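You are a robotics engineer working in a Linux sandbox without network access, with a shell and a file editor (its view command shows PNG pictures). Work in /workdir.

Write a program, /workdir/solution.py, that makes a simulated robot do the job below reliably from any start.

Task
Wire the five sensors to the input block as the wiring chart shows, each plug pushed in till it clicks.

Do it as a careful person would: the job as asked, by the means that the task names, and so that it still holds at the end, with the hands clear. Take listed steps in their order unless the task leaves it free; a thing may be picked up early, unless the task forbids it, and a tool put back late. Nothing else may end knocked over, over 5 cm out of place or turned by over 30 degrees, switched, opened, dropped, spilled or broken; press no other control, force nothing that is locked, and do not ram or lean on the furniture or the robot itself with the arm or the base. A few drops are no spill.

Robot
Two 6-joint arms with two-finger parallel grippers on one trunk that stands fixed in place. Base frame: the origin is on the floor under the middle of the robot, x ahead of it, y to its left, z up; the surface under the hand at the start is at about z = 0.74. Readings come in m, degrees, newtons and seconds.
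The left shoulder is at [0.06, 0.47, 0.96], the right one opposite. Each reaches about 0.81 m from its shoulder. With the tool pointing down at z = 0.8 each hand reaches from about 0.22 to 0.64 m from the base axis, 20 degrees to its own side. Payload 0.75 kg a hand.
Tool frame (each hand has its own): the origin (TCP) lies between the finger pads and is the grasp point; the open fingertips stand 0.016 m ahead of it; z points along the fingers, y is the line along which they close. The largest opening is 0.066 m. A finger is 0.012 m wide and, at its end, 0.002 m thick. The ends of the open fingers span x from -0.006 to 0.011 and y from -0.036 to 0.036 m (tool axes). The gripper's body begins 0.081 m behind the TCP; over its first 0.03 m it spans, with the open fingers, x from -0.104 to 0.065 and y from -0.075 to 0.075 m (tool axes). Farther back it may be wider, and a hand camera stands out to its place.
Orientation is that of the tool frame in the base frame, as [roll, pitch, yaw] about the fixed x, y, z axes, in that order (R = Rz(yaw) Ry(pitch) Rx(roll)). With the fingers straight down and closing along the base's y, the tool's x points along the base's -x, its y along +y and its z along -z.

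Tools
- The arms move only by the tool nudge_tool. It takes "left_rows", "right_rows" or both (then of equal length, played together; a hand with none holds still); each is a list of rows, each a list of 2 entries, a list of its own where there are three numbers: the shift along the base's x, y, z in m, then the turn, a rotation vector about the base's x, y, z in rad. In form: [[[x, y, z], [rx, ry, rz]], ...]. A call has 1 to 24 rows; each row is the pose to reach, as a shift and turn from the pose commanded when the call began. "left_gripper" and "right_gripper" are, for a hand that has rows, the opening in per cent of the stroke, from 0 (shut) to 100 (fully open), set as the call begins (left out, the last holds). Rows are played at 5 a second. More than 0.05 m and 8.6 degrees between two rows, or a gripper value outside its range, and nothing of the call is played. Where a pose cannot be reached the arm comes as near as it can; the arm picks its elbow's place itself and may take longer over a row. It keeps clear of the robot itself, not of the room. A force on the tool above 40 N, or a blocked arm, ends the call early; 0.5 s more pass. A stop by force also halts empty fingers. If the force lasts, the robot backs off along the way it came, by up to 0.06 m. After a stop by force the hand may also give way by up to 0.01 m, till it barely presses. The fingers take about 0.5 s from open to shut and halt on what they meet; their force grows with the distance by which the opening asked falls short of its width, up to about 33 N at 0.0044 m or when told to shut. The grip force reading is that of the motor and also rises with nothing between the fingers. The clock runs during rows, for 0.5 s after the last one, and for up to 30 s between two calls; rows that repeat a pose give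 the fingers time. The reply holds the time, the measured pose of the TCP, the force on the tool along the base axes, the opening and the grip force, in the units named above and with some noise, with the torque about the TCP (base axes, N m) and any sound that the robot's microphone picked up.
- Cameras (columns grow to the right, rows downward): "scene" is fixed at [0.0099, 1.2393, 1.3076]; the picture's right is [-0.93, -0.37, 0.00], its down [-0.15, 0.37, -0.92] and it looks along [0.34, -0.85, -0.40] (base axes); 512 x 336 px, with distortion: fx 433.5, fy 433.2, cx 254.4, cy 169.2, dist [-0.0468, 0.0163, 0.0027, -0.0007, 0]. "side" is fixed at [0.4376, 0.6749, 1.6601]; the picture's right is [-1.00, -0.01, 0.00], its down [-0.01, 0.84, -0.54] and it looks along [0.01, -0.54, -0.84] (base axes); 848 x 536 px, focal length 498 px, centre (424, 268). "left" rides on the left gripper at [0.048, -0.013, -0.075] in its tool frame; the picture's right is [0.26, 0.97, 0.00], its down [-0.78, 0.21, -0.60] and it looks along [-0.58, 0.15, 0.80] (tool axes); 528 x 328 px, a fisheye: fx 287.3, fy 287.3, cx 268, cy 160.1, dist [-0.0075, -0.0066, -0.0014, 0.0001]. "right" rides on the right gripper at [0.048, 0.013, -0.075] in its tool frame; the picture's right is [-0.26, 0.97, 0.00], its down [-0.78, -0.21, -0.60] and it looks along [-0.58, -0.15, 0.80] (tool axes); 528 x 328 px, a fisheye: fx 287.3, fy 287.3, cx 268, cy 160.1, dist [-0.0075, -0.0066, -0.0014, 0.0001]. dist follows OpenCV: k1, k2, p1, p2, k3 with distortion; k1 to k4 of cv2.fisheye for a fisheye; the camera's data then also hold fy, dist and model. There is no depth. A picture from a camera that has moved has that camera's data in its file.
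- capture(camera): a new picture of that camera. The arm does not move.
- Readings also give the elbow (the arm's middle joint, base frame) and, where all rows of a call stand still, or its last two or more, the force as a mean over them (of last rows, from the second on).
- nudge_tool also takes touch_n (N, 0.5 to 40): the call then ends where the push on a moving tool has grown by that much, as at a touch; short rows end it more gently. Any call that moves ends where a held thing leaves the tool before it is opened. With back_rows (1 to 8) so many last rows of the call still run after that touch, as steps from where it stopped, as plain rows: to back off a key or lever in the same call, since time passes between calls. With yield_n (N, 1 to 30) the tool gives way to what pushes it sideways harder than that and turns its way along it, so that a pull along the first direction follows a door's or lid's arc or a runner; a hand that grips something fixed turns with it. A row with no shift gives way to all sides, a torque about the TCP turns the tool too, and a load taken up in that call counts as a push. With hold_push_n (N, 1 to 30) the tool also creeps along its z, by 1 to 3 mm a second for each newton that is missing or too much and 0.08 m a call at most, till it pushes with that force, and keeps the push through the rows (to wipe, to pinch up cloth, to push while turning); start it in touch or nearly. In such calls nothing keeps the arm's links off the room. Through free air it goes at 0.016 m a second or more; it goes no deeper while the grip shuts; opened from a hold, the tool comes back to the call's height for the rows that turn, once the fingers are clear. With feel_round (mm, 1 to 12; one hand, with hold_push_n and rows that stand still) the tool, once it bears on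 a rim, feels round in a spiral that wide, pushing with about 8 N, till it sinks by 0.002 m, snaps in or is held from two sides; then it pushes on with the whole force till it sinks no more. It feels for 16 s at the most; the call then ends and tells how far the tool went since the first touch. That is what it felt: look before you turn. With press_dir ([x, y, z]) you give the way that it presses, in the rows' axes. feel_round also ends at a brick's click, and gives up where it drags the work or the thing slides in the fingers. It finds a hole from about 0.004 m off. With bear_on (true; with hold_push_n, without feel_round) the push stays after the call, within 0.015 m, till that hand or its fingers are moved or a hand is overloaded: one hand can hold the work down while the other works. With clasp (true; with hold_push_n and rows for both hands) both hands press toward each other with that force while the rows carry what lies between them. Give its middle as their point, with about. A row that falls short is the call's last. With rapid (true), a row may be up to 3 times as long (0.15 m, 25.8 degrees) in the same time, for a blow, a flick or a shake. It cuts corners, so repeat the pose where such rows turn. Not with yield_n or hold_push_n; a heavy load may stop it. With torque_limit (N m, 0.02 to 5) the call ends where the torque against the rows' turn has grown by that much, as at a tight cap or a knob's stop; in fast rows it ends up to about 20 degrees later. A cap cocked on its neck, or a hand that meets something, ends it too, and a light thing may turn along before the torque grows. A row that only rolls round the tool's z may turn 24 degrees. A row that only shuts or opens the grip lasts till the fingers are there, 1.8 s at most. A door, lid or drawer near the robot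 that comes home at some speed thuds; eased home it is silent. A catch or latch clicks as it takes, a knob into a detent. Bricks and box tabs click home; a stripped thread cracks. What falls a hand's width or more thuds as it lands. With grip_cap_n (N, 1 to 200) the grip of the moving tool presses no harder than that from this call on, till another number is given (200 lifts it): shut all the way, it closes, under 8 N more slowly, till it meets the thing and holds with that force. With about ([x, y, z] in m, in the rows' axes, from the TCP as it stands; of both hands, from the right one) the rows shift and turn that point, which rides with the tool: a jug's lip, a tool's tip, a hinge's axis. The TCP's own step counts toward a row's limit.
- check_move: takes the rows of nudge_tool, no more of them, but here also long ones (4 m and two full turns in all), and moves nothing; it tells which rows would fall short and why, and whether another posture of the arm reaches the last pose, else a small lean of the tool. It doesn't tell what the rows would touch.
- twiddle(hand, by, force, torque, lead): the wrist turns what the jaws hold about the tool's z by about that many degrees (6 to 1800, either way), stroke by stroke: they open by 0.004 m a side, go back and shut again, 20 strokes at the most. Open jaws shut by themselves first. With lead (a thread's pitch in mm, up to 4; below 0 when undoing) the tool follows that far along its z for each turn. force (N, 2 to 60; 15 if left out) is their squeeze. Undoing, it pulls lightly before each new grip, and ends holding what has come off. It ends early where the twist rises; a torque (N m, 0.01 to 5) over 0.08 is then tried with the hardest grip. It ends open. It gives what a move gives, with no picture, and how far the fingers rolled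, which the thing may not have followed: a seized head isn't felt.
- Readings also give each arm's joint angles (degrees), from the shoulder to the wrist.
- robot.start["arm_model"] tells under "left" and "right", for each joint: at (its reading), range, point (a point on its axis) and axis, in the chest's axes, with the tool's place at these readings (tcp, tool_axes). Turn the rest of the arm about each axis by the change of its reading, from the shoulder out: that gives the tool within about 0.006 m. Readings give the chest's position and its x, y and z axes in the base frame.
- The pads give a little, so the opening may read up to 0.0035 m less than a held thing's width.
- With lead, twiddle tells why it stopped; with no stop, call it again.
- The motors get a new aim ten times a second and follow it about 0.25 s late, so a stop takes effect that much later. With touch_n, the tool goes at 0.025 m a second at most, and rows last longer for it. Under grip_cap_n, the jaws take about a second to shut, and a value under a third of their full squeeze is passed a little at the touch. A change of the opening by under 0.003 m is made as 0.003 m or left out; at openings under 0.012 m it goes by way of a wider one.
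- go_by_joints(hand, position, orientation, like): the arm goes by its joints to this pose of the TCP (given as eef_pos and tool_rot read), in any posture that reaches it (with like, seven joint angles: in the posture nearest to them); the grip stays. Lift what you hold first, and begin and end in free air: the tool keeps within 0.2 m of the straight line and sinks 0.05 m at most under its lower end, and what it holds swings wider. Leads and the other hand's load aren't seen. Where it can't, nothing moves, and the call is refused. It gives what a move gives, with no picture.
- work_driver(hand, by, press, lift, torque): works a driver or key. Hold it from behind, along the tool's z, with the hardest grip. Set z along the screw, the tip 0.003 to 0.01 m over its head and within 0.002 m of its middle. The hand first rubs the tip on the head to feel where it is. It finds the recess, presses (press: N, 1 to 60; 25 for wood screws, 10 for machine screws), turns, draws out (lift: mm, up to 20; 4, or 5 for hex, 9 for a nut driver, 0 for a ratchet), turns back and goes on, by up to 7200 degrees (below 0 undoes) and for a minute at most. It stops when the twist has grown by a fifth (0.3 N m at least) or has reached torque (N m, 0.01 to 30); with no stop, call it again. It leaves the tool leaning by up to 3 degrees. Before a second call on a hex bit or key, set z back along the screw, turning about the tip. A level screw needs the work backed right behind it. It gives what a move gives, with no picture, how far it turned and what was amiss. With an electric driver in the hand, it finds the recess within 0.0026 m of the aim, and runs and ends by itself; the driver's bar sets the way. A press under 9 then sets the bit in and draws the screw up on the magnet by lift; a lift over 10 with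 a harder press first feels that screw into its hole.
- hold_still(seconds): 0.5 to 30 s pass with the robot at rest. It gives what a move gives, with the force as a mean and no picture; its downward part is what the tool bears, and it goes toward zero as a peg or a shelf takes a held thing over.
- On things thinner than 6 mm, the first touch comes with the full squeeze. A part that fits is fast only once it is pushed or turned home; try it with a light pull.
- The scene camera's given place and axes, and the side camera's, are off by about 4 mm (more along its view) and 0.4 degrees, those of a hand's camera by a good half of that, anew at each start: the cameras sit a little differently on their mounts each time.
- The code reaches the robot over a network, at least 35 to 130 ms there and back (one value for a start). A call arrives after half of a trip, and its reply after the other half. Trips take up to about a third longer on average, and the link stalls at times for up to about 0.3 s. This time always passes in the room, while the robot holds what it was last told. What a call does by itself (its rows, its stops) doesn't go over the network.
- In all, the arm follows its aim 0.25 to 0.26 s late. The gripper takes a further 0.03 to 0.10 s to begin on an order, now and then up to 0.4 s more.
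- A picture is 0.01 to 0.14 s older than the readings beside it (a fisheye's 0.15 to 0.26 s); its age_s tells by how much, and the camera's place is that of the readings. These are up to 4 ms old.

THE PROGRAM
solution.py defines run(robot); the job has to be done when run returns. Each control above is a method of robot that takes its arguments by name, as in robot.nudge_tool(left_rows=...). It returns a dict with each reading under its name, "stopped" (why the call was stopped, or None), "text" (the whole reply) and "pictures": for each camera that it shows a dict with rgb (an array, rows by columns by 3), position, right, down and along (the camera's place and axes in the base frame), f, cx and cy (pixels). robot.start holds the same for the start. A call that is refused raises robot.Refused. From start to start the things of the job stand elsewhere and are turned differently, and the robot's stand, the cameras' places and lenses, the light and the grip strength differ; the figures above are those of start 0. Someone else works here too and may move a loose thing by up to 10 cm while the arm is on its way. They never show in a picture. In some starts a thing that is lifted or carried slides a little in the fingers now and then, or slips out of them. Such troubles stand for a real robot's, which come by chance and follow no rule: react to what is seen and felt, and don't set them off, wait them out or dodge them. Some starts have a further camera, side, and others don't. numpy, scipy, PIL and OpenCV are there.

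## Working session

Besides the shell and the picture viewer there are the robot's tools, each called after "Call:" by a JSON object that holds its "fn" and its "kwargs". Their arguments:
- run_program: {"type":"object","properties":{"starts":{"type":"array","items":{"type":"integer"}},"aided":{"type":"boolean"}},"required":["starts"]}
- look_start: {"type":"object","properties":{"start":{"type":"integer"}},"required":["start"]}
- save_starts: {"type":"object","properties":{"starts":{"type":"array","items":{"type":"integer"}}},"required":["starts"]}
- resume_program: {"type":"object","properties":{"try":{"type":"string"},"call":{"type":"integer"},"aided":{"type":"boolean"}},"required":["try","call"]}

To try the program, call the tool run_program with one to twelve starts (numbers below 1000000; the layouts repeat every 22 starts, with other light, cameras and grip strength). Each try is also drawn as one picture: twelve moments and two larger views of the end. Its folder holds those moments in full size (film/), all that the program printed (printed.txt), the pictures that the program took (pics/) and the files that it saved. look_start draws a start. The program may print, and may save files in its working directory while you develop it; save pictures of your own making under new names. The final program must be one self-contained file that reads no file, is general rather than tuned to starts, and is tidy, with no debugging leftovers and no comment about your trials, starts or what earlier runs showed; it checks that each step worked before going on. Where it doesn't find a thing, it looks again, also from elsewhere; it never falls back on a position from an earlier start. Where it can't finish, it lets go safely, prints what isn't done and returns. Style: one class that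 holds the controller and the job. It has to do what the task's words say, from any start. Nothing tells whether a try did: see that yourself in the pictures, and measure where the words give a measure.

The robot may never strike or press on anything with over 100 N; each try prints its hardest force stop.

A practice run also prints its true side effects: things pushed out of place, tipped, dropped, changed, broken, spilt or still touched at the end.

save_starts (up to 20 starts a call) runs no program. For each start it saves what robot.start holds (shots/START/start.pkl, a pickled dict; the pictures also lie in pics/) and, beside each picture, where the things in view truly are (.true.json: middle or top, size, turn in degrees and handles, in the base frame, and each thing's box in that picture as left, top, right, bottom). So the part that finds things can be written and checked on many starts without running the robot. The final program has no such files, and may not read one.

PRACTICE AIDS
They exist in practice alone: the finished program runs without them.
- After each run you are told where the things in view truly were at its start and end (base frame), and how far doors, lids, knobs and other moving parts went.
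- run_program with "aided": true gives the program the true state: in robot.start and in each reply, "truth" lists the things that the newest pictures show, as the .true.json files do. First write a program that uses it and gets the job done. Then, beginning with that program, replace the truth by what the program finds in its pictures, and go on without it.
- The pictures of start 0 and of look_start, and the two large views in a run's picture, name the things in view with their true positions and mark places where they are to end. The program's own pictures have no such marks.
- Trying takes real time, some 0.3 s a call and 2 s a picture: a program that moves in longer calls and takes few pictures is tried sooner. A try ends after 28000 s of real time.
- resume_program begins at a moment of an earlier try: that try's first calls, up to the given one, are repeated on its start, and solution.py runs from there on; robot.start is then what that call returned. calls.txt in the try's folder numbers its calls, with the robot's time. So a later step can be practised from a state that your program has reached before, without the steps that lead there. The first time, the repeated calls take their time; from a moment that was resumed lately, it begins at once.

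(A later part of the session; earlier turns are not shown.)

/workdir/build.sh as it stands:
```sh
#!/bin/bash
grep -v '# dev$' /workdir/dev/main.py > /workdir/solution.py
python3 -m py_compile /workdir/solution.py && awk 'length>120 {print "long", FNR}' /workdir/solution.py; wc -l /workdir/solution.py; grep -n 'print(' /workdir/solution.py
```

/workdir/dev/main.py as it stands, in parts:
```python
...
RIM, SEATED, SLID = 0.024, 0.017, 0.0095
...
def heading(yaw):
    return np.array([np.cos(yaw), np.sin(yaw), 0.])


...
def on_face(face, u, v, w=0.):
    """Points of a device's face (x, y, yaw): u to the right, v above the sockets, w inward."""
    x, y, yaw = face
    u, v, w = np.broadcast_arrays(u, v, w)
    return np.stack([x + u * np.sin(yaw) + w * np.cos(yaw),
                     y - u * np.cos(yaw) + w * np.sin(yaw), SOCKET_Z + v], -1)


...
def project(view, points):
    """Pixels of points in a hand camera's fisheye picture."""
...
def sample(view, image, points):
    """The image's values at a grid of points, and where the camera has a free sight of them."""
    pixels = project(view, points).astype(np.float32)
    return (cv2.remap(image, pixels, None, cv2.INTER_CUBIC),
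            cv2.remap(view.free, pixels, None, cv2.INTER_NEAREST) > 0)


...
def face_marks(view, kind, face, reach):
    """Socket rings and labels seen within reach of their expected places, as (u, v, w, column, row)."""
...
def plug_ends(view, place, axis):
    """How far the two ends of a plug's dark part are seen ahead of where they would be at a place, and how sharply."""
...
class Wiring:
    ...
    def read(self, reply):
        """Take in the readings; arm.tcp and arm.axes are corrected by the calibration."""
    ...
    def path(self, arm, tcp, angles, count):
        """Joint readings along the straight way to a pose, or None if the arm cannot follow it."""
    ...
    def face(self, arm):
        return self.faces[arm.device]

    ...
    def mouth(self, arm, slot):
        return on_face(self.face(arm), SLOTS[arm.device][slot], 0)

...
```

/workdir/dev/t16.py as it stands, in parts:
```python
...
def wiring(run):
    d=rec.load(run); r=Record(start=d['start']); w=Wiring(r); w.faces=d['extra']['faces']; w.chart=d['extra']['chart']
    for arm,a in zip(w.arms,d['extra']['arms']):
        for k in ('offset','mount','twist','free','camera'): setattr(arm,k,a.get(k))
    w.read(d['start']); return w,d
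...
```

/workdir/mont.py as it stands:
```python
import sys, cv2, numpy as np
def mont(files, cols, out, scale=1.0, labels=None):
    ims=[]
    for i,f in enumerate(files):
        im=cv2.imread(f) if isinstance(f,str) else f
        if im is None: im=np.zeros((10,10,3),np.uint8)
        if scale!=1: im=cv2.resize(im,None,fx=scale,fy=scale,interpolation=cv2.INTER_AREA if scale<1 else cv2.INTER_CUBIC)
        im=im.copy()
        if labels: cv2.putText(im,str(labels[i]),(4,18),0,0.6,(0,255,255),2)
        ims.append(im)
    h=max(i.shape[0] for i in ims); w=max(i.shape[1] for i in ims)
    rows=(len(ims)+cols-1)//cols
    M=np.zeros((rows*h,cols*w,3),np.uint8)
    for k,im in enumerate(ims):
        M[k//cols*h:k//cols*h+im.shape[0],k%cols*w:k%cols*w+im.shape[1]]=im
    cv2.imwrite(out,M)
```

```bash
cd /workdir; sed -n 960,1364p dev/main.py
```

```text
        return arm.tcp + arm.axes @ arm.held.place

    def held_ends(self, arm, view):
        view.tag, view.held, view.gap = 'held', arm.held, arm.gap  # dev
        return plug_ends(view, self.held_place(arm), arm.axes @ arm.held.axis)[0]

    def gauge(self, arm, plug):
        """Measure how the gripped plug sits in the fingers; where its dark part looks too long, its pin is raised."""
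        view, tilt = self.look(arm), self.angles(arm)[1]
        axis, _, up = attitude(0, tilt, 0)
        arm.held = Record(place=arm.axes.T @ (plug.place - arm.tcp) * [1, 0, 1], tilt=tilt, axis=axis)
        rear, front = self.held_ends(arm, view)
        print('  place', (arm.axes.T @ (plug.place - arm.tcp) * 1e3).round(1), 'ends', (np.r_[rear, front] * 1e3).round(1))  # dev
        arm.held.place += np.clip(np.median([rear, front, 0]), -0.003, 0.003) * axis
        arm.held.place += np.clip(front - rear - 0.0005, 0, 0.003) * up
        arm.held.ends = self.held_ends(arm, view)

    def firm(self, arm):
        """Whether the plug still sits in the fingers as it was taken; a lead may hide one of its ends."""
        slide = self.held_ends(arm, self.look(arm)) - arm.held.ends
        print('firm', arm.name, (slide * 1e3).round(1), arm.gap)  # dev
        return GRIP_GAPS[0] < arm.gap < GRIP_GAPS[1] and np.abs(slide).min() < 0.0009

    def finger_height(self, arm):
        return (arm.tcp + hand_points(arm.gap)[:12] @ arm.axes.T)[:, 2].min() - TABLE

    def descend(self, arm, plan):
        """Bring the open fingers down on the table about a plug; False where they stop on something."""
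        free = max(arm.force[2], 2)

        def lower(shift, rise, slack, pace):
            for _ in range(3):
                self.move((arm, plan.tcp + shift + rise * plan.up, plan.angles), pace=pace, touch_n=20)
                height = arm.tcp[2] - plan.tcp[2]
                if _: print('  deeper', _, rise, ((arm.tcp - plan.tcp - shift) * 1e3).round(1), round(arm.force[2] - free), arm.gap)  # dev
                if height < rise + slack or arm.force[2] > free + 6:
                    break
            return height < rise + max(slack, 0.0055 - rise, 0.0035)

        stages = ((0.033, 0.006, 0.7), (0.015, 0.0035, 0.3), (0.005, 0.0035, 0.25))
        if not all(lower(plan.run, *stage) for stage in stages):
            return False
        if plan.run.any():
            lower(plan.run, 0.0015, 0.0015, 0.25)
            self.grip(arm, plan.opening)
            for part in (0.5, 0.1):
                lower(part * plan.run, 0.0015, 0.0015, 0.2)
        return lower(0, -0.0005, 0.0018, 0.25)

    def pick(self, arm, plug, limit=np.inf):
        """Take a plug by its body and draw it off the table and the device, if its hindrance is under limit."""
        seen = self.look_closely(arm, plug)
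        plan = seen and self.plan_grasp(arm, seen)
        print('pick', arm.name, seen and (seen.place.round(4), round(seen.yaw / DEG), round(seen.score, 2)), plan and (round(plan.hindrance, 2), round(plan.price, 2), plan.price < 99 and (np.degrees(plan.angles).round(), plan.opening, round(np.linalg.norm(plan.run), 3))))  # dev
        self.missed.append(plug)
        if not (plan and plan.hindrance < limit and self.travel(
                (arm, plan.tcp + plan.run + 0.07 * plan.up, plan.angles), 0.002 if plan.run.any() else plan.opening)):
            return False
        if self.descend(arm, plan):
            height = self.finger_height(arm)  # dev
            self.grip(arm, 0)
            print('  lowest', round(height, 4), 'gap', arm.gap, np.round(self.reply[arm.name + '_ft_force']))  # dev
        if not GRIP_GAPS[0] < arm.gap < GRIP_GAPS[1]:
            print('MISSED', arm.name, arm.gap)  # dev
            print(f'The {arm.name} hand missed a plug.')
            self.let_go(arm)
            return False
        self.gauge(arm, seen)
        arm.others, arm.stray, self.missed = [loose for loose in arm.plugs if loose is not plug], None, self.missed[:-1]
        if self.other(arm).held:
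            self.move(self.shift_goal(self.other(arm), [0, arm.side * 0.02, 0]), pace=0.5)
        self.move(self.shift_goal(arm, 0.018 * plan.up), pace=0.5, **{arm.name + '_gripper': 0})
        if self.standoff(arm) < 0.07:
            self.move(self.draw_goal(arm, [self.standoff(arm) - 0.075, 0, 0]), pace=0.4)
        return True

    def let_go(self, arm):
        """Open the fingers a little and draw them off the plug."""
        arm.held = None
        self.grip(arm, 0.024)
        self.move(self.shift_goal(arm, -0.035 * arm.axes[:, 2]), pace=0.5)

    def ease(self, arm, plug):
        """A cost that is low for a plug that is free now, but that wired leads will cover or push off the table."""
        plan, back = self.plan_grasp(arm, plug), self.face(arm)[0] - plug.place[0]
        return (5 * np.hypot(back / 0.27, self.outward(arm, plug.place) / 0.38) - 60 * max(0, back - 0.21)
                - 150 * max(0, 0.05 - back) + 0.6 * plan.hindrance + 0.15 * plan.price + 3 * (1 - plug.score))

    def take_first_end(self):
        """Take a plug of any loose lead."""
        self.left.stray = self.right.stray = None
        self.survey(*self.arms)
        offers = [(arm, plug) for arm in self.arms for plug in arm.plugs]
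        if not offers:
            raise LookupError('no loose plug was found')
        self.pick(*min(offers, key=lambda offer: self.ease(*offer)))

    def take_other_end(self, arm):
        """Take the free plug of the lead that the other hand holds or has plugged in."""
        other = self.other(arm)
        if arm.stray is not None:
            plug = self.find_stray(arm)
            print('stray', arm.name, arm.stray.round(3), plug and plug.place.round(3))  # dev
            if not plug and not other.held:
                raise LookupError(f'a plug for the {arm.device} was not found')
            if (plug and self.pick(arm, plug)) or not other.held:
                return
            y = (plug.place if plug else arm.stray)[1] + other.side * (LEAD_SPAN - 0.07)
            self.carry(self.outward_goal(other, np.array([self.face(other)[0] - 0.12, y, PLUG_Z + 0.018])))
            arm.stray = None
            self.survey(arm)
        plug, across = arm.plugs[0] if len(arm.plugs) == 1 == len(SENSORS) - len(arm.filled) else None, 0
        for turn, limit in enumerate((1.5, 2.5, 4.5, 6.5, 9)):
            if turn or not plug:
                plug = self.find_partner(arm, across)
            if plug and self.plan_grasp(arm, plug).hindrance < limit:
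                if any(self.pick(arm, plug, limit + extra) for extra in (1, 3)):
                    return
            if self.outward(other, self.held_place(other)) > 0.5:
                break
            back = np.clip(0.26 - self.face(arm)[0] + plug.place[0], 0.08, 0.2) if plug else 0.13
            across = np.clip(self.standoff(other) - back, -TUG, TUG)
        self.put_down(other)
        self.missed.append(Record(place=other.stray))

    # ------------------------------------------------------------ carrying plugs

    def standoff(self, arm):
        return self.face(arm)[0] - self.held_place(arm)[0]

    def shift_goal(self, arm, shift):
        return arm, arm.tcp + shift, self.angles(arm)

    @staticmethod
    def carry_goal(arm, held, place, yaw, roll):
        """The goal that puts a plug, held that way, level at a place."""
        angles = (yaw, held.tilt, roll)
        return arm, place - attitude(*angles) @ held.place, angles

    def draw_goal(self, arm, shift):
        """The goal that shifts the held plug, rolled about its axis where the arm cannot follow otherwise."""
        goal = self.shift_goal(arm, shift)
        place, yaw = self.held_place(arm) + shift, self.angles(arm)[0]
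        rolled = (self.carry_goal(arm, arm.held, place, yaw, roll * DEG) for roll in ROLLS)
        return goal if self.path(*goal, 2) else self.first_free(rolled, 0.024) or goal

    def outward_goal(self, arm, place):
        """A goal that puts the held plug at a place, pointing away from the other hand."""
        goals = [self.carry_goal(arm, arm.held, place, arm.side * 90 * DEG, roll * DEG) for roll in ROLLS]
        return self.first_free(goals, 0.024) or goals[0]

    def carry(self, *goals, **options):
        """Carry the held plugs to their goals, high enough to pass over those that are plugged in."""
        self.move(*[self.shift_goal(arm, [min(0, self.standoff(arm) - 0.05), -arm.side * 0.01,
                                          CARRY_Z - self.held_place(arm)[2]]) for arm, _, _ in goals], pace=0.6)
        above = [(arm, np.r_[tcp[:2], CARRY_Z - (attitude(*angles) @ arm.held.place)[2]], angles)
                 for arm, tcp, angles in goals]
        return self.move(*above, pace=0.8, **options) and self.move(*goals, pace=0.6, **options)

    def on_one_lead(self):
        """Draw the held plugs apart till their lead holds the hands back; False if they get too far apart for one."""
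        between = lambda: self.held_place(self.left) - self.held_place(self.right)
        goals = lambda shifts: [self.shift_goal(arm, shift) for arm, shift in zip(self.arms, shifts)]
        while (span := np.linalg.norm(between())) < LEAD_SPAN + 0.05:
            step = min(0.06, LEAD_SPAN + 0.075 - span)
            shares = [np.outer([share, share - 1], between() * step / span) for share in (0.5, 1, 0)]
            free = [shifts for shifts in shares if all(self.first_free([goal], 0.024) for goal in goals(shifts))]
            if not free:
                return True
            print('  before', round(span, 4), round(step, 3), len(free), self.left.force.round(), self.right.force.round())  # dev
            self.move(*goals(free[0]), pace=0.5, touch_n=26)
            print('stretch', round(np.linalg.norm(between()), 4), round(span + step - np.linalg.norm(between()), 4), self.left.force.round(), self.right.force.round(), (self.reply['stopped'] or '')[:70])  # dev
            if np.linalg.norm(between()) < span + step - 0.016:
                self.move(*goals(-free[0]), pace=0.6)
                return True
        return False

    def put_down(self, arm):
        """Set the held plug on the table below it."""
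        arm.stray = np.r_[self.held_place(arm)[:2], PLUG_Z]
        sink = min(self.held_place(arm)[2] - PLUG_Z, self.finger_height(arm)) - 0.002
        self.move(self.shift_goal(arm, [0, 0, -sink]), pace=0.4, touch_n=20)
        self.let_go(arm)

    def lay_down(self, arm):
        """Lay the held plug where it can be taken anew, with its lead so straight that it stays there."""
        other = self.other(arm)
        if other.slot in other.filled:
            outs = [LEAD_SPAN - 0.13 - self.outward(other, self.mouth(other, other.slot))]
        else:
            outs = [0.33, 0.39, 0.45]

        def cost(place):
            spot = Record(place=place, yaw=arm.side * 90 * DEG, score=1, top=arm.table)
            bare = read_map(arm.table, arm.table.tones[..., 1] * arm.table.seen, [*place[:2], spot.yaw],
                            *grid(0.03, 0.016, 0.002))
            plan = self.plan_grasp(arm, spot)
            return plan.hindrance + plan.price + 15 * (1 - bare.mean()) + 3 * self.outward(arm, place)

        place = min((np.array([self.face(arm)[0] - back, self.middle() + arm.side * out, PLUG_Z])
                     for back in np.arange(0.08, 0.19, 0.015) for out in outs), key=cost) + [0, 0, 0.018]
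        print('LAY DOWN', arm.name, place.round(3))  # dev
        print(f'The {arm.name} hand lays its plug down to take it anew.')
        goals = [self.outward_goal(arm, place)]
        if other.held:
            goals.append(self.outward_goal(other, place + [0, other.side * (LEAD_SPAN - 0.05), 0]))
        self.carry(*goals, touch_n=28)
        self.put_down(arm)

    # ------------------------------------------------------------ plugging in

    def socket_roll(self, arm, held, most=55):
        """The least roll with which a plug held that way can be pushed into the arm's socket, or None."""
        yaw = self.face(arm)[2]
        seat = self.mouth(arm, arm.slot) - SEATED * heading(yaw)
        for roll in -arm.side * np.arange(0, most + 1 if held.tilt > 5 * DEG else 0, 3) * DEG:
            _, tcp, angles = self.carry_goal(arm, held, seat, yaw, roll)
            if self.clear(tcp, angles, 0.024, 0.002) and self.reachable(arm, tcp + 0.005 * heading(yaw), angles):
                return roll
        return None

    def socket_goal(self, arm, out, miss=(0, 0)):
        """The goal that holds the plug's middle that far before the arm's socket, and to its right and above it."""
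        place = on_face(self.face(arm), SLOTS[arm.device][arm.slot] + miss[0], miss[1], -out)
        return self.carry_goal(arm, arm.held, place, self.face(arm)[2], arm.held.roll)

    def socket_offset(self, arm):
        """How far the held plug's middle is to the right of its socket, above it and before it."""
        offset, yaw = self.held_place(arm) - self.mouth(arm, arm.slot), self.face(arm)[2]
        return np.array([offset @ heading(yaw - np.pi / 2), offset[2], -offset @ heading(yaw)])

    @staticmethod
    def best_aim(arm):
        """Where beside a socket's measured middle the pin is likeliest to enter, going by this arm's tries."""
        spots = np.dstack(grid(0.004, 0.004, 0.00025)).reshape(-1, 2)
        near = lambda spot, spread: np.exp(-0.5 * np.sum((spots - spot) ** 2, 1) / spread ** 2)
        belief = near(0, 0.0014)
        for spot, entered, held in arm.tries:
            blame = 0.9 if held is arm.held else 0.5
            belief *= 0.3 + 0.7 * near(spot, 0.0015) if entered else 1 - blame * near(spot, 0.0014)
        return spots[belief.argmax()]

    def push(self, arm):
        """Steer the plug into its socket and push ever harder till it clicks; a plug on the rim is not forced.

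        Gives 'click', 'rim', or 'stuck' where the hand went on past the rim without a click.
        """
        yaw, miss, clicks = self.face(arm)[2], self.best_aim(arm), self.clicks

        def joints(out):
            way = self.path(*self.socket_goal(arm, out, miss), 2)
            return way[-1] if way else arm.q

        jacobian = forward(arm.model, joints(0.02) + arm.offset)[2]
        give, drags = jacobian[:3].T / STIFFNESS[:, None], []
        lead = np.clip(np.linalg.solve(jacobian, np.r_[heading(yaw), 0, 0, 0]) / 0.5, -1, 1) * DEAD_BAND
        for out in (0.033, 0.0305, 0.028):
            self.aim(arm, joints(out) + lead, 2)
            lead += 0.55 * np.clip(joints(out) - arm.q, -0.5 * DEG, 0.5 * DEG)
            drags.append(arm.force)
            self.note(arm, out)  # dev
        entry, drag = self.socket_offset(arm), min(drags, key=lambda force: force @ heading(yaw))

        def press(force):
            """Push along the socket, and as little aside as keeps the arm's sag in bounds. Gives the force missing."""
            asides = sorted(range(-20, 21), key=abs)
            thrusts = [force * heading(yaw) + aside * heading(yaw + np.pi / 2) for aside in asides]
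            thrust = min(thrusts, key=lambda thrust: max(np.linalg.norm(jacobian[:3] @ give @ thrust), MOST_SAG))
            out = np.clip(self.socket_offset(arm)[2] - 0.0015, 0.012, 0.022)
            self.aim(arm, joints(out) + lead + give @ thrust, 3)
            self.note(arm, force, thrust.round(), (drag - arm.force).round())  # dev
            return thrust - (drag - arm.force)

        for forces in ((0, 5, 10, 14, 17, 20, 23, 26, 29, 32), (10, 20, 34), (10, 20, 38)):
            for force in forces:
                missing = press(force)
                entering = SLID < self.socket_offset(arm)[2] < RIM
                if self.clicks > clicks or self.reply['stopped'] or (force >= 14 and not entering):
                    break
                if force >= 10 and entering:
                    lead += 0.4 * give @ np.clip(missing, -8, 8)
            if self.clicks > clicks or not entering:
                break
        if self.clicks > clicks:
            press(12)
        self.aim(arm, arm.q, 2)
        result = 'click' if self.clicks > clicks else 'stuck' if self.socket_offset(arm)[2] < RIM - 0.003 else 'rim'
        if result != 'stuck':
            arm.tries.append((entry[:2], result == 'click', arm.held))
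        print('try', arm.name, (miss * 1e3).round(1), (entry * 1e3).round(1), result, round(self.socket_offset(arm)[2], 4), force)  # dev
        return result

    def note(self, arm, step, *more):  # dev
        print('push', arm.name, arm.slot, step, (self.reply['stopped'] or '')[30:60], self.reply.get('heard') or '', ((self.held_place(arm) - self.mouth(arm, arm.slot)) * 1e3).round(1), np.degrees(self.angles(arm) - self.socket_goal(arm, 0)[2]).round(1), np.round(arm.force), *more)  # dev
  # dev
    def push_home(self, arm):
        """Push the held plug into its socket, aiming a little aside where it does not go in."""
        for _ in range(4):
            result = self.push(arm)
            if result == 'click':
                return True
            print('NO CLICK', arm.name, result)  # dev
            for out in (0.05, 0.037):
                self.move(self.socket_goal(arm, out), pace=0.3)
            if result == 'stuck' or not self.firm(arm):
                break
        return False

    def plug_in(self, arms):
        """Bring the held plugs to their sockets and push them home, or lay down one that is badly held."""
        for arm in arms:
            arm.held.roll = self.socket_roll(arm, arm.held)
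            if arm.held.roll is None:
                return self.lay_down(arm)
        if not self.carry(*[self.socket_goal(arm, 0.048) for arm in arms]):
            return self.put_down(next((arm for arm in arms if arm.name in str(self.reply['stopped'])), arms[0]))
        self.move(*[self.socket_goal(arm, 0.037) for arm in arms], pace=0.3)
        for arm in arms:
            if not self.firm(arm):
                return self.lay_down(arm)
        for arm in arms:
            if not self.push_home(arm):
                return self.lay_down(arm)
            arm.filled.append(arm.slot)
            self.let_go(arm)

    def recheck(self, arm):
        """Look at the arm's sockets, and strike off those whose plugs have come out again."""
        goals = [self.face_goal(arm, u, 0.08, 0.08, 0) for u in (-0.085, 0, 0.085)]
        views = [self.look(arm) for goal in goals if goal and self.travel(goal, STROKE)]
        print('recheck', arm.name, [[round(float(lead_contrast(view, self.face(arm), u)), 2) for u in SLOTS[arm.device]] for view in views])  # dev
        for slot in list(arm.filled):
            contrasts = [lead_contrast(view, self.face(arm), SLOTS[arm.device][slot]) for view in views]
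            if 0 < max(contrasts, default=0) < 1.2:
                print(f'A plug has come out of the {arm.device}.')
                arm.filled.remove(slot)
                arm.stray, arm.others = self.mouth(arm, slot), []
        self.travel(self.rest(arm))

    # ------------------------------------------------------------ the job

    def wire(self, sensor, socket):
        """Connect a sensor and an input with one lead; the next step follows from what the hands hold."""
        self.left.slot, self.right.slot, self.missed = sensor, socket, []
        trouble = 'the lead could not be taken and plugged in'
        for _ in range(20):
            busy = [arm for arm in self.arms if arm.slot not in arm.filled]
            empty = [arm for arm in busy if not arm.held]
            if not busy:
                return
            for arm in busy:
                self.price_tilts(arm)
            try:
                if len(empty) == 2:
                    self.take_first_end()
                elif empty:
                    self.take_other_end(*empty)
                elif len(busy) == 1 or len(self.left.filled) == len(SENSORS) - 1 or self.on_one_lead():
                    self.plug_in(busy)
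                else:
                    for arm in busy:
                        self.put_down(arm)
                    raise RuntimeError('the hands held plugs of two different leads')
            except RuntimeError as error:
                trouble = error
                print('TROUBLE', error)  # dev
                print(f'Trying again: {error}.')
        raise RuntimeError(trouble)

    def withdraw(self):
        """Set down what the hands still hold and take them clear of the work."""
        for arm in self.arms:
            with suppress(RuntimeError, self.robot.Refused):
                if arm.held:
                    self.put_down(arm)
        for arm in self.arms:
            with suppress(RuntimeError, self.robot.Refused):
                if len(self.faces) == 2:
                    self.travel(self.rest(arm), STROKE)

    def work(self):
        """Wire the leads in the order of the inputs, so that no seated plug is in the way of the leaning hand."""
        inputs = [None] * len(SENSORS)
        try:
            self.find_devices()
            inputs = self.study_chart()
            for _ in range(3):
                for sensor in np.argsort(inputs):
                    print('=====', list(SENSORS)[sensor], inputs[sensor] + 1)  # dev
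                    self.wire(sensor, inputs[sensor])
                for arm in self.arms:
                    self.recheck(arm)
                if all(len(arm.filled) == len(SENSORS) for arm in self.arms):
                    break
        except Exception as error:
            import traceback; traceback.print_exc()  # dev
            print(f'Stopped: {error}.')
        self.withdraw()
        for sensor, name in enumerate(SENSORS):
            if sensor not in self.left.filled or inputs[sensor] not in self.right.filled:
                print(f'Not wired: {name}.')


def run(robot):
    Wiring(robot).work()
```

```bash
cd /workdir; ./build.sh | head -3; cat dev/t16.py; cat dev/wrap.py; cat dev/rec.py; cat show.py; cat lg.sh sum.sh; ls runs | tail -40; cat /tmp/e.py; nproc; df -h /workdir | tail -1
```

```text
1333 /workdir/solution.py
1008:            print(f'The {arm.name} hand missed a plug.')
1142:        print(f'The {arm.name} hand lays its plug down to take it anew.')
import sys,pickle; sys.path.insert(0,'dev'); sys.path.insert(0,'.')
import main; from main import *; import rec
def wiring(run):
    d=rec.load(run); r=Record(start=d['start']); w=Wiring(r); w.faces=d['extra']['faces']; w.chart=d['extra']['chart']
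    for arm,a in zip(w.arms,d['extra']['arms']):
        for k in ('offset','mount','twist','free','camera'): setattr(arm,k,a.get(k))
    w.read(d['start']); return w,d
if __name__=='__main__':
  w,d=wiring(sys.argv[1]); arm=w.right; arm.slot=int(sys.argv[2]); print(w.faces,w.chart,np.degrees(arm.offset).round(1))
  model=arm.model; span=np.linalg.norm(model.points[[1,4]]-model.points[2],axis=1).sum(); print(span, model.points.round(3), model.tcp, np.degrees(model.low), np.degrees(model.high))
  for tilt in range(10,65,5):
    line=''
    for roll in range(10,70,5):
        held=Record(place=TIP-[0,0,0.006]+0.004*attitude(0,tilt*DEG,0)[0],tilt=tilt*DEG)
        _,tcp,an=w.carry_goal(arm,held,w.mouth(arm,arm.slot)-[SEATED,0,0],w.face(arm)[2],roll*DEG)
        t=tcp+[0.008,0,0]; wrist=t+attitude(*an)@model.axes.T@(model.points[4]-model.tcp)
        way=w.path(Record(model=model,q=model.q,offset=0,tcp=model.tcp,axes=model.axes),t,an,5)
        line+=f" {'c' if w.clear(tcp,an,0.024,0.002) else '-'}{(span-np.linalg.norm(wrist-model.points[1]))*1e3:4.0f}/{way[-1][4]/DEG if way else 0:3.0f}"
    print(tilt,line)
import sys; sys.path.insert(0,'/workdir/dev')
import main, rec, traceback, numpy as np
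def run(robot):
    r=rec.Rec(robot); w=main.Wiring(r); views=[]; log=open('log.txt','w')
    def say(*a):
        print(f'[{len(r.log)}]',*a,file=log,flush=True)
        if str(a[0]).startswith(('Not','Stopped','TROUBLE','LAY','MISSED','NO CLICK','stray')): print(f'[{len(r.log)}]',*a)
    main.print=say
    look=w.look
    def look2(arm,*a,**k):
        v=look(arm,*a,**k); views.append((len(r.log),arm.name,v)); return v
    w.look=look2
    move=w.move
    def move2(*g,**k):
        n=len(r.log); ok=move(*g,**k)
        main.print('   move',len(r.log)-n,ok,[(a.name,p.round(3).tolist(),np.degrees(o).round().tolist(),((a.tcp-p)*1e3).round(1).tolist()) for a,p,o in g],w.reply['stopped'] or '',w.reply.get('heard','')); return ok
    w.move=move2
    try: w.work()
    except Exception: traceback.print_exc(file=sys.stdout)
    finally:
        r.save(dict(faces=w.faces,chart=w.chart,arms=[{k:v for k,v in vars(a).items() if k not in('studied','plugs','others','table')} for a in w.arms],views=[(i,n,{k:x for k,x in vars(v).items() if k not in('rgb','free')}) for i,n,v in views]))
"""Record / replay wrappers for development."""
import pickle, numpy as np, cv2, glob, traceback, time
def slim(r):
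    r=dict(r); r['pictures']={c:dict(p,rgb=cv2.imencode('.png',p['rgb'])[1]) for c,p in (r.get('pictures') or {}).items()}; return r
class Rec:
    def __init__(s,robot): s.robot=robot; s.start=robot.start; s.Refused=robot.Refused; s.log=[]
    def __getattr__(s,name):
        def call(**kw):
            try: r=getattr(s.robot,name)(**kw)
            except s.Refused as e:
                s.log.append((name,kw,str(e))); print('REFUSED',name,e); raise
            s.log.append((name,kw,slim(r))); return r
        return call
    def save(s,extra=None): pickle.dump(dict(start=slim(s.start),log=s.log,extra=extra),open('rec.pkl','wb'))
class End(BaseException): pass
class Replay:
    class Refused(Exception): pass
    def __init__(s,run,stop=None):
        s.run=run; d=pickle.load(open(run+'/rec.pkl','rb')); s.start=d['start']; s.log=d['log']; s.extra=d['extra']; s.i=0; s.stop=stop or len(s.log)
    def __getattr__(s,name):
        def call(**kw):
            while s.i<s.stop and s.log[s.i][0]!=name:
                if name!='capture': return s.last
                s.i+=1
            if s.i>=s.stop: raise End()
            n,k,r=s.log[s.i]; s.i+=1
            if isinstance(r,str): raise s.Refused(r)
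            r=dict(r); r['pictures']={c:dict(p,rgb=cv2.imdecode(p['rgb'],1)) for c,p in r['pictures'].items()}
            if name!='capture': s.last=r
            return r
        return call

def load(run):
    "recorded run -> dict with views (Records with rgb, free)"
    from types import SimpleNamespace as R
    if not run.startswith('runs'): run=sorted(glob.glob('runs/'+(run if '_' in run else '*_start'+run)))[-1]
    d=pickle.load(open(run+'/rec.pkl','rb')); d['run']=run; d['arms']={a['name']:R(**a) for a in d['extra']['arms']}; d['views']=[]
    for i,n,v in d['extra']['views']:
        r=d['log'][i-1][2]
        d['views'].append(R(call=i,arm=n,truth=r.get('truth'),rgb=cv2.imdecode(r['pictures'][n]['rgb'],1).astype(np.float32),free=d['arms'][n].free,**v))
    return d
import sys; sys.path.insert(0,'dev')
import rec,numpy as np
from mont import mont
# show.py run:call,call,a-b ...  [c=cols] [s=scale] [z=crop]
ims=[];lab=[];cols=3;sc=1;crop=0
for a in sys.argv[1:]:
    if a.startswith('c='): cols=int(a[2:]); continue
    if a.startswith('s='): sc=float(a[2:]); continue
    if a.startswith('z='): crop=1; continue
    run,sel=a.split(':'); d=rec.load(run)
    for t in sel.split(','):
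        lo,hi=(t.split('-')+[t])[:2]
        for v in d['views']:
            if int(lo)<=v.call<=int(hi): ims.append(v.rgb[::-1,::-1,::-1].astype(np.uint8)); lab.append(f'{run}:{v.call}{v.arm[0]}')
if crop: ims=[i[90:,150:380] for i in ims]
mont(ims,cols,'v/a.png',sc,lab)
#!/bin/bash
# lg.sh run [pattern]
f=$(ls -d runs/*$1 | tail -1)/log.txt
grep -v "   move" $f | sed 's/np.float64//g; s/array//g; s/; the commanded pose is now the measured one//; s/stopped in row [0-9]* (\(left\|right\) hand)://' | sed -E 's/([0-9]\.[0-9]{4})[0-9]+/\1/g' | grep -E "${2:-.}" | cut -c1-${3:-230}
#!/bin/bash
# sum.sh batch : one line of near-failure counts per run
for r in runs/$1_*; do f=$r/log.txt
echo "${r#runs/} tugs $(grep -c '\] tug' $f) empty $(grep -c 'tug \[\]' $f) picks $(grep -c '\] pick' $f) none $(grep -c 'pick [a-z]* None' $f) rakes $(grep '\] pick' $f | grep -vc 'float64(0.0)))$\|None') missed $(grep -c MISSED $f) noclick $(grep -c 'NO CLICK' $f) lay $(grep -c LAY $f) trouble $(grep -c TROUBLE $f) calib $(grep -c calibrated $f) rechecks $(grep -c recheck $f)"; done
python3 dev/stops.py $(cd runs; ls -d $1_*) | cut -c1-150
023_start205
023_start209
023_start210
023_start211
023_start212
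023_start213
023_start214
023_start215
023_start216
023_start217
023_start218
024_start205
025_start205
026_start205
027_start205
028_start205
030_start205
030_start215
030_start218
030_start300
030_start301
030_start302
030_start303
030_start304
030_start305
030_start311
031_start301
031_start303
031_start306
031_start307
031_start308
031_start309
031_start310
031_start312
031_start313
031_start314
031_start315
031_start316
032_start314
033_start314
s=open('/workdir/dev/main.py').read()
def rep(a,b,n=1):
    global s
    assert s.count(a)==n,(a,s.count(a))
    s=s.replace(a,b)
def cut(a,b,new):
    global s
    i=s.index(a); j=s.index(b,i); s=s[:i]+new+s[j:]
def save(): open('/workdir/dev/main.py','w').write(s)
2
/dev/vda        252G  7.8G   74G  10% /
```

```bash
cd /workdir; ./lg.sh 031_start314 "=====|try|push right 2|firm|NO CLICK|LAY|stray|TROUBLE" 170 | tail -40
```

```text
[35] ===== AIR 1
[77] firm left [-0. -0.] 0.0121
[78] firm right [-0. -0.] 0.0122
[87] try left [0. 0.] [ 0.5  0.4 28.4] click 0.0154 14
[100] try right [0. 0.] [-1.   1.  28.8] click 0.0131 20
[102] ===== BEAM 2
[145] firm left [0. 0.] 0.0126
[146] firm right [0.3 0.3] 0.0126
[157] try left [0.2 0.2] [ 0.5  0.4 27.9] click 0.0155 20
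[171] try right [-0.2  0.2] [-1.5 -0.  28.2] click 0.0126 23
[173] ===== SPEED 3
[214] firm left [-0. -0.] 0.0126
[215] firm right [-0.  0.] 0.0126
[226] try left [0.2 0.2] [ 0.6 -0.2 28.1] click 0.0157 20
[229] push right 2 0.033   [-34.5  -0.    0.1] [-0.3  0.  -0.2] [-6. -6.  1.]
[230] push right 2 0.0305   [-31.5   0.5  -0.2] [-0.2  0.1 -0.2] [-7. -6.  1.]
[231] push right 2 0.028   [-28.    0.    0.6] [-0.2  0.1 -0.2] [-7. -7.  2.]
[232] push right 2 0   [-22.9  -0.5   0.8] [ 0.1 -0.3 -0.1] [-10.  -7.   3.] [0. 0. 0.] [ 3.  0. -2.]
[233] push right 2 5   [-22.   -0.5   0.6] [ 0.4 -0.3 -0.2] [-12.  -8.   2.] [5. 0. 0.] [ 5.  1. -0.]
[234] push right 2 10   [-20.6  -1.    0.7] [ 0.5 -0.2 -0.2] [-18.  -8.   2.] [10.  0.  0.] [10.  1. -0.]
[235] push right 2 14   [-19.7  -0.9   0.7] [ 0.4 -0.1 -0.3] [-23.  -8.   0.] [14.  0.  0.] [16.  1.  2.]
[236] push right 2 17   [-19.1  -0.9   0.6] [ 0.7 -0.1 -0.3] [-25.  -7.   2.] [17.  0.  0.] [18.  0. -1.]
[237] push right 2 20   [-18.2  -1.    0.5] [ 0.7 -0.1 -0.3] [-27.  -6.   2.] [20.  0.  0.] [20. -1. -1.]
[238] push right 2 23   [-16.   -1.2   1.1] [ 0.9  0.1 -0.3] [-28.  -5.   1.] [23.  0.  0.] [20. -1.  1.]
[239] push right 2 26   [-10.7  -1.1   2.1] [ 0.7  0.7 -0.3] [-32.  -8.  -1.] [26.  0.  0.] [24.  1.  3.]
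[240] push right 2 29   [-8.8 -1.1  2.2] [ 0.1  0.7 -0.2] [-37.  -8.   2.] [29.  3.  0.] [29.  1. -0.]
[241] try right [-0.8  0.2] [-0.5  0.6 28. ] stuck 0.009 29
[241] NO CLICK right stuck
[242] TROUBLE a plug slipped out of the right hand
[255] stray right [ 0.455 -0.124  0.791] None
```

```bash
cd /workdir; for r in runs/023_* runs/030_* runs/031_*; do echo -n "${r#runs/} "; for a in left right; do echo -n " | "; grep "try $a" $r/log.txt | sed 's/np.float64//g' | awk '{printf "%s%s@%.1f ", ($(NF-2)=="click"?"":$(NF-2)), $NF, $(NF-1)*1000}'; done; echo; done
```

```text
023_start133  | 14@15.2 14@15.7 18@14.8 22@15.4 14@15.0  | 14@14.9 rim22@21.5 stuck22@20.8 14@14.8 14@14.5 18@14.8 26@14.2 
023_start205  | 14@15.7  | stuck22@17.1 stuck22@19.8 stuck22@18.6 stuck22@19.4 stuck22@18.9 rim22@23.7 rim22@23.5 rim22@22.2 rim22@23.7 stuck22@19.2 rim14@24.5 stuck22@20.1 stuck22@17.1 
023_start209  | 18@16.2 14@14.7 18@15.5 18@16.0 10@15.5  | 18@13.6 18@13.9 22@14.5 18@15.0 22@14.5 
023_start210  | 18@15.5 18@14.5 22@14.6 18@15.7 22@15.3  | 18@14.3 18@14.3 14@15.1 14@14.3 22@14.2 
023_start211  | 22@15.6 14@15.3 22@14.9 18@15.8 14@15.6  | 18@13.9 18@15.2 22@15.3 22@15.5 22@15.6 
023_start212  | 18@15.7 22@14.7 14@15.5 18@15.4 18@15.2  | 14@14.9 18@13.1 14@14.7 22@13.5 18@14.5 
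023_start213  | 18@15.6 22@15.1 14@15.0 18@16.3 14@15.9  | 22@14.5 22@14.9 18@14.5 22@14.4 18@14.8 
023_start214  | 22@15.2 14@16.0 22@15.0 14@15.9 22@15.5  | 22@14.4 22@15.6 22@15.1 18@14.6 18@15.4 
023_start215  | 22@15.6 14@15.9 22@14.7 18@15.3 14@15.4  | 18@14.2 18@15.0 14@14.3 22@14.0 18@14.2 
023_start216  | 22@15.9 18@14.8 14@15.4 18@15.0 18@13.9  | 22@13.5 14@14.1 22@14.2 22@14.1 14@14.7 
023_start217  | 14@15.8 14@15.4 14@15.8 14@15.6 18@15.6  | 22@13.7 22@13.8 18@14.6 18@14.3 18@14.0 
023_start218  | 22@15.0 18@15.9 14@15.3 22@15.9 18@15.7  | 18@14.6 22@14.2 18@13.5 18@11.4 stuck18@18.5 18@14.1 
030_start205  | 14@16.6 20@15.2 20@16.5 23@15.8 23@16.6  | 20@15.2 14@14.7 20@14.5 20@14.5 20@14.9 
030_start215  | 20@15.6 17@15.5 14@15.6 17@15.5 14@15.1  | 17@15.2 14@15.2 14@14.8 20@14.0 14@14.0 
030_start218  | 23@12.6 17@13.4 14@16.7 17@16.4 14@16.0  | 17@14.9 17@14.1 14@14.8 14@14.8 17@15.1 
030_start300  | 20@16.1 14@15.7 20@15.7 20@15.7 20@15.0  | 17@14.6 14@15.0 14@14.8 20@14.5 17@14.8 
030_start301  |  | 
030_start302  | 17@15.6 20@15.7 20@16.0 20@16.4 20@15.1  | 14@14.4 17@14.3 17@14.7 17@14.9 14@15.5 
030_start303  | rim14@25.6 rim14@25.8 20@16.1 26@14.0 20@15.2 14@16.0 20@15.8  | 14@14.5 14@15.6 14@14.9 stuck38@8.1 14@14.2 20@14.7 
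030_start304  | 17@15.6 14@15.8 14@15.7 17@15.5 14@15.3  | 17@15.4 17@15.0 17@15.3 23@12.4 17@14.6 
030_start305  | 20@16.1 20@16.6 rim14@24.6 20@14.4 14@15.5 17@15.4  | 20@14.0 14@15.0 20@14.8 14@14.4 17@14.4 
030_start311  | 20@15.6 14@15.6 17@15.2 14@16.2 17@15.0  | 23@13.3 14@13.9 20@14.4 20@14.6 14@14.9 
031_start301  | 23@15.7 14@14.6 17@16.8 14@15.8 20@16.6  | 20@15.3 20@15.5 14@14.0 20@14.9 17@15.0 
031_start303  | 20@15.7 20@16.4 17@16.0 14@15.9 20@15.5  | 14@14.9 14@15.2 14@15.4 14@14.3 23@14.1 
031_start306  | 20@12.6 17@15.0 17@15.9 23@14.4 23@13.7  | 17@14.6 rim14@25.4 rim14@24.5 17@15.0 17@14.9 17@15.4 stuck26@8.3 23@14.7 
031_start307  | 17@15.4 23@15.6 14@15.0 14@16.0 14@15.0  | 17@14.2 20@14.8 17@15.0 17@14.2 17@14.9 
031_start308  | 14@15.8 17@16.2 17@16.2 23@15.4 17@15.7  | 17@15.5 20@15.1 14@14.2 17@14.6 23@13.3 
031_start309  | 14@15.7 17@16.3 17@14.8 17@16.3 23@15.8  | 20@15.4 17@15.2 20@15.1 14@12.6 23@14.1 
031_start310  | 14@15.6 17@16.2 17@14.6 17@15.6 17@14.8  | 17@15.1 20@14.7 17@14.4 17@14.4 20@15.7 
031_start312  | 14@16.4 14@16.1 23@15.7 14@15.6 17@15.4  | 17@14.2 17@15.0 17@14.2 23@14.7 14@15.2 
031_start313  | stuck29@9.5 rim14@25.0 rim14@24.4 rim14@24.7 rim14@24.1 17@15.0 17@14.9 17@16.5 17@15.3 14@15.6  | 14@14.3 20@14.5 17@15.1 14@14.5 20@14.9 
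031_start314  | 14@15.4 20@15.5 20@15.7  | 20@13.1 23@12.6 stuck29@9.0 
031_start315  | 17@16.9 14@15.9 20@15.4 23@14.8 20@15.8  | 17@14.9 17@14.7 17@14.2 20@14.0 20@14.9 
031_start316  | 20@15.7 20@15.3 17@16.5 rim14@25.0 17@15.5 20@16.4  | rim14@26.8 17@15.7 17@15.4 17@14.7 17@15.1 17@15.3 
```

```bash
cd /workdir; cat > dev/t40.py <<'EOF'
import sys,re; sys.path.insert(0,'dev')
from t16 import *
for run in sys.argv[1:]:
    w,d=wiring(run)
    calls=[(int(m[1]),m[2]) for m in re.finditer(r'\[(\d+)\] recheck (\w+)',open(d['run']+'/log.txt').read())]
    for call,name in calls[-2:]:
        arm=getattr(w,name); vs=[v for v in d['views'] if v.arm==name and v.call<=call][-3:]
        yaw=w.face(arm)[2]; out=[]
        for s in ([0,1,2,3,4] if name=='left' else [0,1,2,3,5]):
            place=w.mouth(arm,s)-SEATED*heading(yaw)
            v=min(vs,key=lambda v:abs((v.place-place)@heading(yaw+np.pi/2)))
            e=plug_ends(v,place,heading(yaw))
            out.append(f'{e[0,0]*1e3:4.1f}/{e[0,1]*1e3:4.1f}({e[1,0]*100:2.0f},{e[1,1]*100:2.0f})')
        print(run[-3:],name[0],call,' '.join(out))
EOF
python3 dev/t40.py 031_start309 031_start301 031_start303 031_start306 031_start307 031_start308 031_start310 031_start312 031_start313 031_start315 031_start316
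```

```text
309 l 512  0.8/ 0.9(13, 9)  0.0/ 0.4(10, 8) -0.4/ 0.1(11,10) -5.8/ 0.3( 3, 8)  0.6/ 0.8( 9, 9)
309 r 519  1.2/ 0.7( 9, 8) -0.0/-0.0(10, 8) -0.7/-0.8(12,10)  2.6/ 2.1(11, 8)  3.4/ 2.4(11, 7)
301 l 385  1.9/ 1.5( 8, 9)  0.9/ 1.2(13, 9)  0.8/ 0.8( 8, 8) -5.9/ 0.1( 7, 9)  0.8/ 0.8(12, 8)
301 r 392  0.5/ 0.8( 9, 7)  0.8/ 0.5( 8, 7)  2.1/ 1.7(10, 8)  2.1/ 1.6( 9, 8)  0.9/ 0.7( 8, 8)
303 l 376 -0.7/-0.3(10, 9)  1.0/ 1.1( 8, 9)  2.8/ 2.5(10, 9) -3.6/ 1.8(17,10)  1.3/ 1.4( 8, 9)
303 r 383  1.5/ 1.7(15,13)  1.8/ 1.7(11,11)  1.2/ 1.4(10,13)  2.4/ 2.3(11,11)  3.2/ 2.2(11,11)
306 l 484  1.1/ 0.9(10,13)  1.4/ 0.8(12,14)  0.6/ 0.6(11,13) -5.3/ 0.8(20,14)  0.9/ 1.0(12,14)
306 r 491  2.3/ 1.3( 9,10)  1.3/ 0.9(10,10)  1.7/ 1.1(10,11)  0.9/ 0.5(12,11)  2.2/ 1.3(10,10)
307 l 421  0.2/ 0.1(11,13)  0.4/ 0.3(15,11)  1.3/ 1.0(10,14) -4.9/ 1.5( 5,14)  1.4/ 1.1(10,12)
307 r 428  0.2/ 0.3(10,12) -5.6/ 0.5( 7,12)  2.1/ 1.9(11,15)  1.9/ 1.9(13,13) -0.0/ 0.7(10,11)
308 l 415  0.2/ 0.1( 6, 6)  0.9/ 0.8( 8, 6)  0.6/ 1.0( 8, 6) -1.6/ 1.4(14, 6)  0.8/ 0.8( 7, 5)
308 r 422  1.7/ 1.5( 9, 8)  1.0/ 0.7(10, 7)  1.4/ 1.3( 9, 9)  0.7/ 0.7(11, 8)  1.9/ 1.4(11, 8)
310 l 365 -0.1/ 0.1(11, 9)  0.9/ 1.0(12, 8)  0.8/ 0.7(10, 9) -2.9/ 1.7(21,10)  2.0/ 1.7(10, 8)
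310 r 372  2.1/ 1.6(10, 8)  1.9/ 1.8(11, 8)  1.6/ 1.6(11, 9)  2.2/ 1.7(10, 8)  0.7/ 0.1(11, 8)
312 l 368  0.9/ 0.6( 9,10)  1.2/ 1.0(11,10) -0.2/-0.4( 7, 9) -3.7/ 0.8( 2,10)  1.6/ 1.2( 9,10)
312 r 375  1.6/ 1.2( 9, 9)  1.6/ 1.4(10, 9)  1.9/ 1.6(13,12)  2.2/ 1.7(11,10)  1.4/ 1.3(10, 9)
313 l 877  1.4/ 1.2( 9,12)  0.9/ 0.9(10,11)  1.1/ 1.0( 9,12) -3.9/ 0.7(13,12)  0.8/ 0.6(11,12)
313 r 884  2.0/ 1.5(11,11)  1.6/ 1.1(12,13)  0.9/ 0.8(11,14)  1.6/ 1.0(10,14)  0.4/ 0.1(11,13)
315 l 418  0.7/ 0.3( 9,12)  1.4/ 0.7(10,12)  0.3/-0.3(11,11)  1.3/ 0.8(12,12)  1.0/ 0.8(10,13)
315 r 425  1.3/ 0.8(14,14)  1.4/ 1.0(12,14)  1.8/ 1.2(11,15)  3.8/ 2.3(13,12)  2.4/ 2.2(13,13)
316 l 436  1.2/ 0.8(11,13)  1.6/ 0.7(11,13)  1.5/ 1.0( 9,12) -5.9/ 0.8(14,14) -0.2/-0.7(12,13)
316 r 443  1.1/ 0.6(13,14)  0.1/ 0.2(16,15)  0.8/-0.1(14,14)  0.6/-0.2(13,15)  0.6/ 0.6(11,15)
```

```bash
cd /workdir; cat > dev/t41.py <<'EOF'
import sys,re; sys.path.insert(0,'dev')
from t16 import *
from mont import mont
ims=[];lab=[]
for run in sys.argv[1:]:
    w,d=wiring(run)
    calls=[(int(m[1]),m[2]) for m in re.finditer(r'\[(\d+)\] recheck (\w+)',open(d['run']+'/log.txt').read())]
    for call,name in calls[-2:]:
        arm=getattr(w,name); vs=[v for v in d['views'] if v.arm==name and v.call<=call][-3:]
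        ims.append(vs[1].rgb[::-1,::-1,::-1].astype(np.uint8)); lab.append(f'{run}:{vs[1].call}')
mont(ims,2,'v/a.png',1.7,lab)
EOF
python3 dev/t41.py 031_start309
```

```text
(no output)
```

View /workdir/v/a.png

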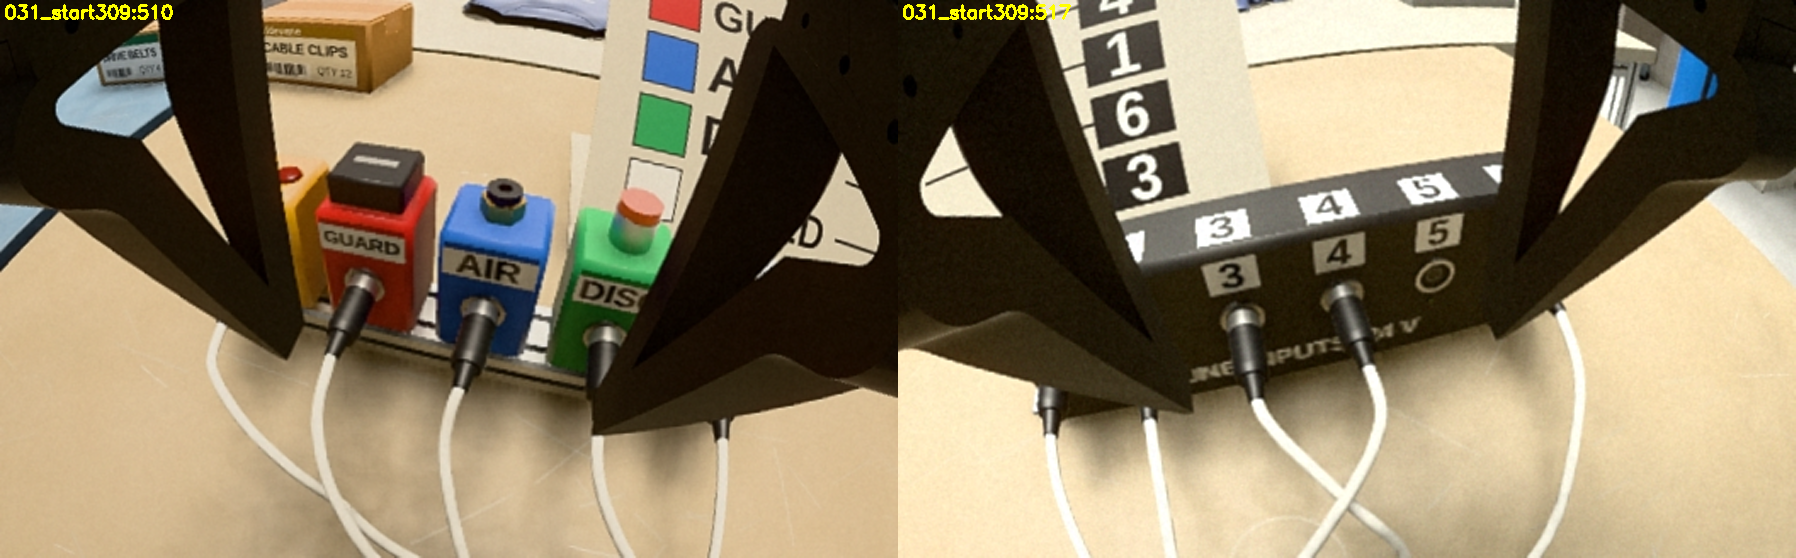

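```bash
cd /workdir; cat > dev/t40.py <<'EOF'
import sys,re; sys.path.insert(0,'dev')
from t16 import *
for run in sys.argv[1:]:
    w,d=wiring(run)
    calls=[(int(m[1]),m[2]) for m in re.finditer(r'\[(\d+)\] recheck (\w+)',open(d['run']+'/log.txt').read())]
    for call,name in calls[-2:]:
        arm=getattr(w,name); vs=[v for v in d['views'] if v.arm==name and v.call<=call][-3:]
        face=w.face(arm); yaw=face[2]; out={s:[] for s in ([0,1,2,3,4] if name=='left' else [0,1,2,3,5])}
        for v in vs:
            marks=face_marks(v,arm.device,face,0.006); marks=marks[marks[:,1]>0]
            if not len(marks): continue
            v.centre=v.centre+np.mean(marks[:,3:]-project(v,on_face(face,*marks.T[:3])),0)
            for s in out:
                place=w.mouth(arm,s)-SEATED*heading(yaw)
                if not sample(v,v.rgb,place+np.array([[[-0.01,0,0],[0.012,0,0],[0,0.007,0],[0,-0.007,0]]]))[1].all(): continue
                e=plug_ends(v,place,heading(yaw))
                out[s].append(f'{e[0,1]*1e3:4.1f}')
        print(run[-3:],name[0],call,' | '.join(f"{' '.join(o):10}" for o in out.values()))
EOF
python3 dev/t40.py 031_start309 031_start301 031_start303 031_start306 031_start307 031_start308 031_start310 031_start312 031_start313 031_start315 031_start316
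```

```text
309 l 512  1.4       |  1.1  1.4  |  0.9       |  0.8       |  1.3      
309 r 519  1.0  1.0  | -0.0       | -0.8       |  1.8       |  2.2      
301 l 385  1.5       |  1.4  1.9  |  1.3       |  0.1       |  0.9  1.3 
301 r 392  0.3  0.3  |  0.2       |  1.5       |  1.1       |  0.7      
303 l 376  0.2       |  1.6  0.5  |  1.8       |  1.2       |  1.9      
303 r 383  1.0       |  1.2       |  0.8  0.6  |  1.5       |  2.0      
306 l 484  1.4       |  1.6  1.4  |  1.1       |  1.0       |  1.4  1.5 
306 r 491  1.1       |  0.6       |  1.1       |  0.5       |  1.1      
307 l 421  1.1       |  1.3  2.0  |  1.3       |  1.1       |  2.4  1.9 
307 r 428  0.6  1.1  |            |  1.2       |  1.2       | -0.3      
308 l 415  0.1       |  1.0  1.0  |  1.5       |  1.6  1.9  |  1.6  2.3 
308 r 422  1.2  0.9  |  0.7       |  1.1       |  0.7       |  1.4      
310 l 365  0.6       |  1.5  1.5  |  1.2       |  1.9       |  2.8  2.2 
310 r 372  1.1  1.0  |  1.3       |  1.2  1.3  |  1.5       |  0.1      
312 l 368  1.3       |  2.0  1.6  |  0.6       |  2.7       |  1.7  1.2 
312 r 375  1.2  1.4  |  1.4       |  1.3       |  1.5       |  1.5      
313 l 877  1.5       |  1.1  1.0  |  1.5       |  0.9       |  0.6  0.9 
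313 r 884  1.3  1.6  |  0.9       |  0.5  0.8  |  1.0       | -0.1      
315 l 418  0.8       |  1.2  1.2  | -0.3       |  1.0       |  0.9  1.3 
315 r 425  0.6  0.5  |  0.7       |  1.2       |  2.3       |  1.2      
316 l 436  1.0       |  0.7  0.9  |  1.3       |  0.9       |  0.4  0.0 
316 r 443  0.6  0.6  | -0.0       |  0.2       |  0.1       |  0.1      
```

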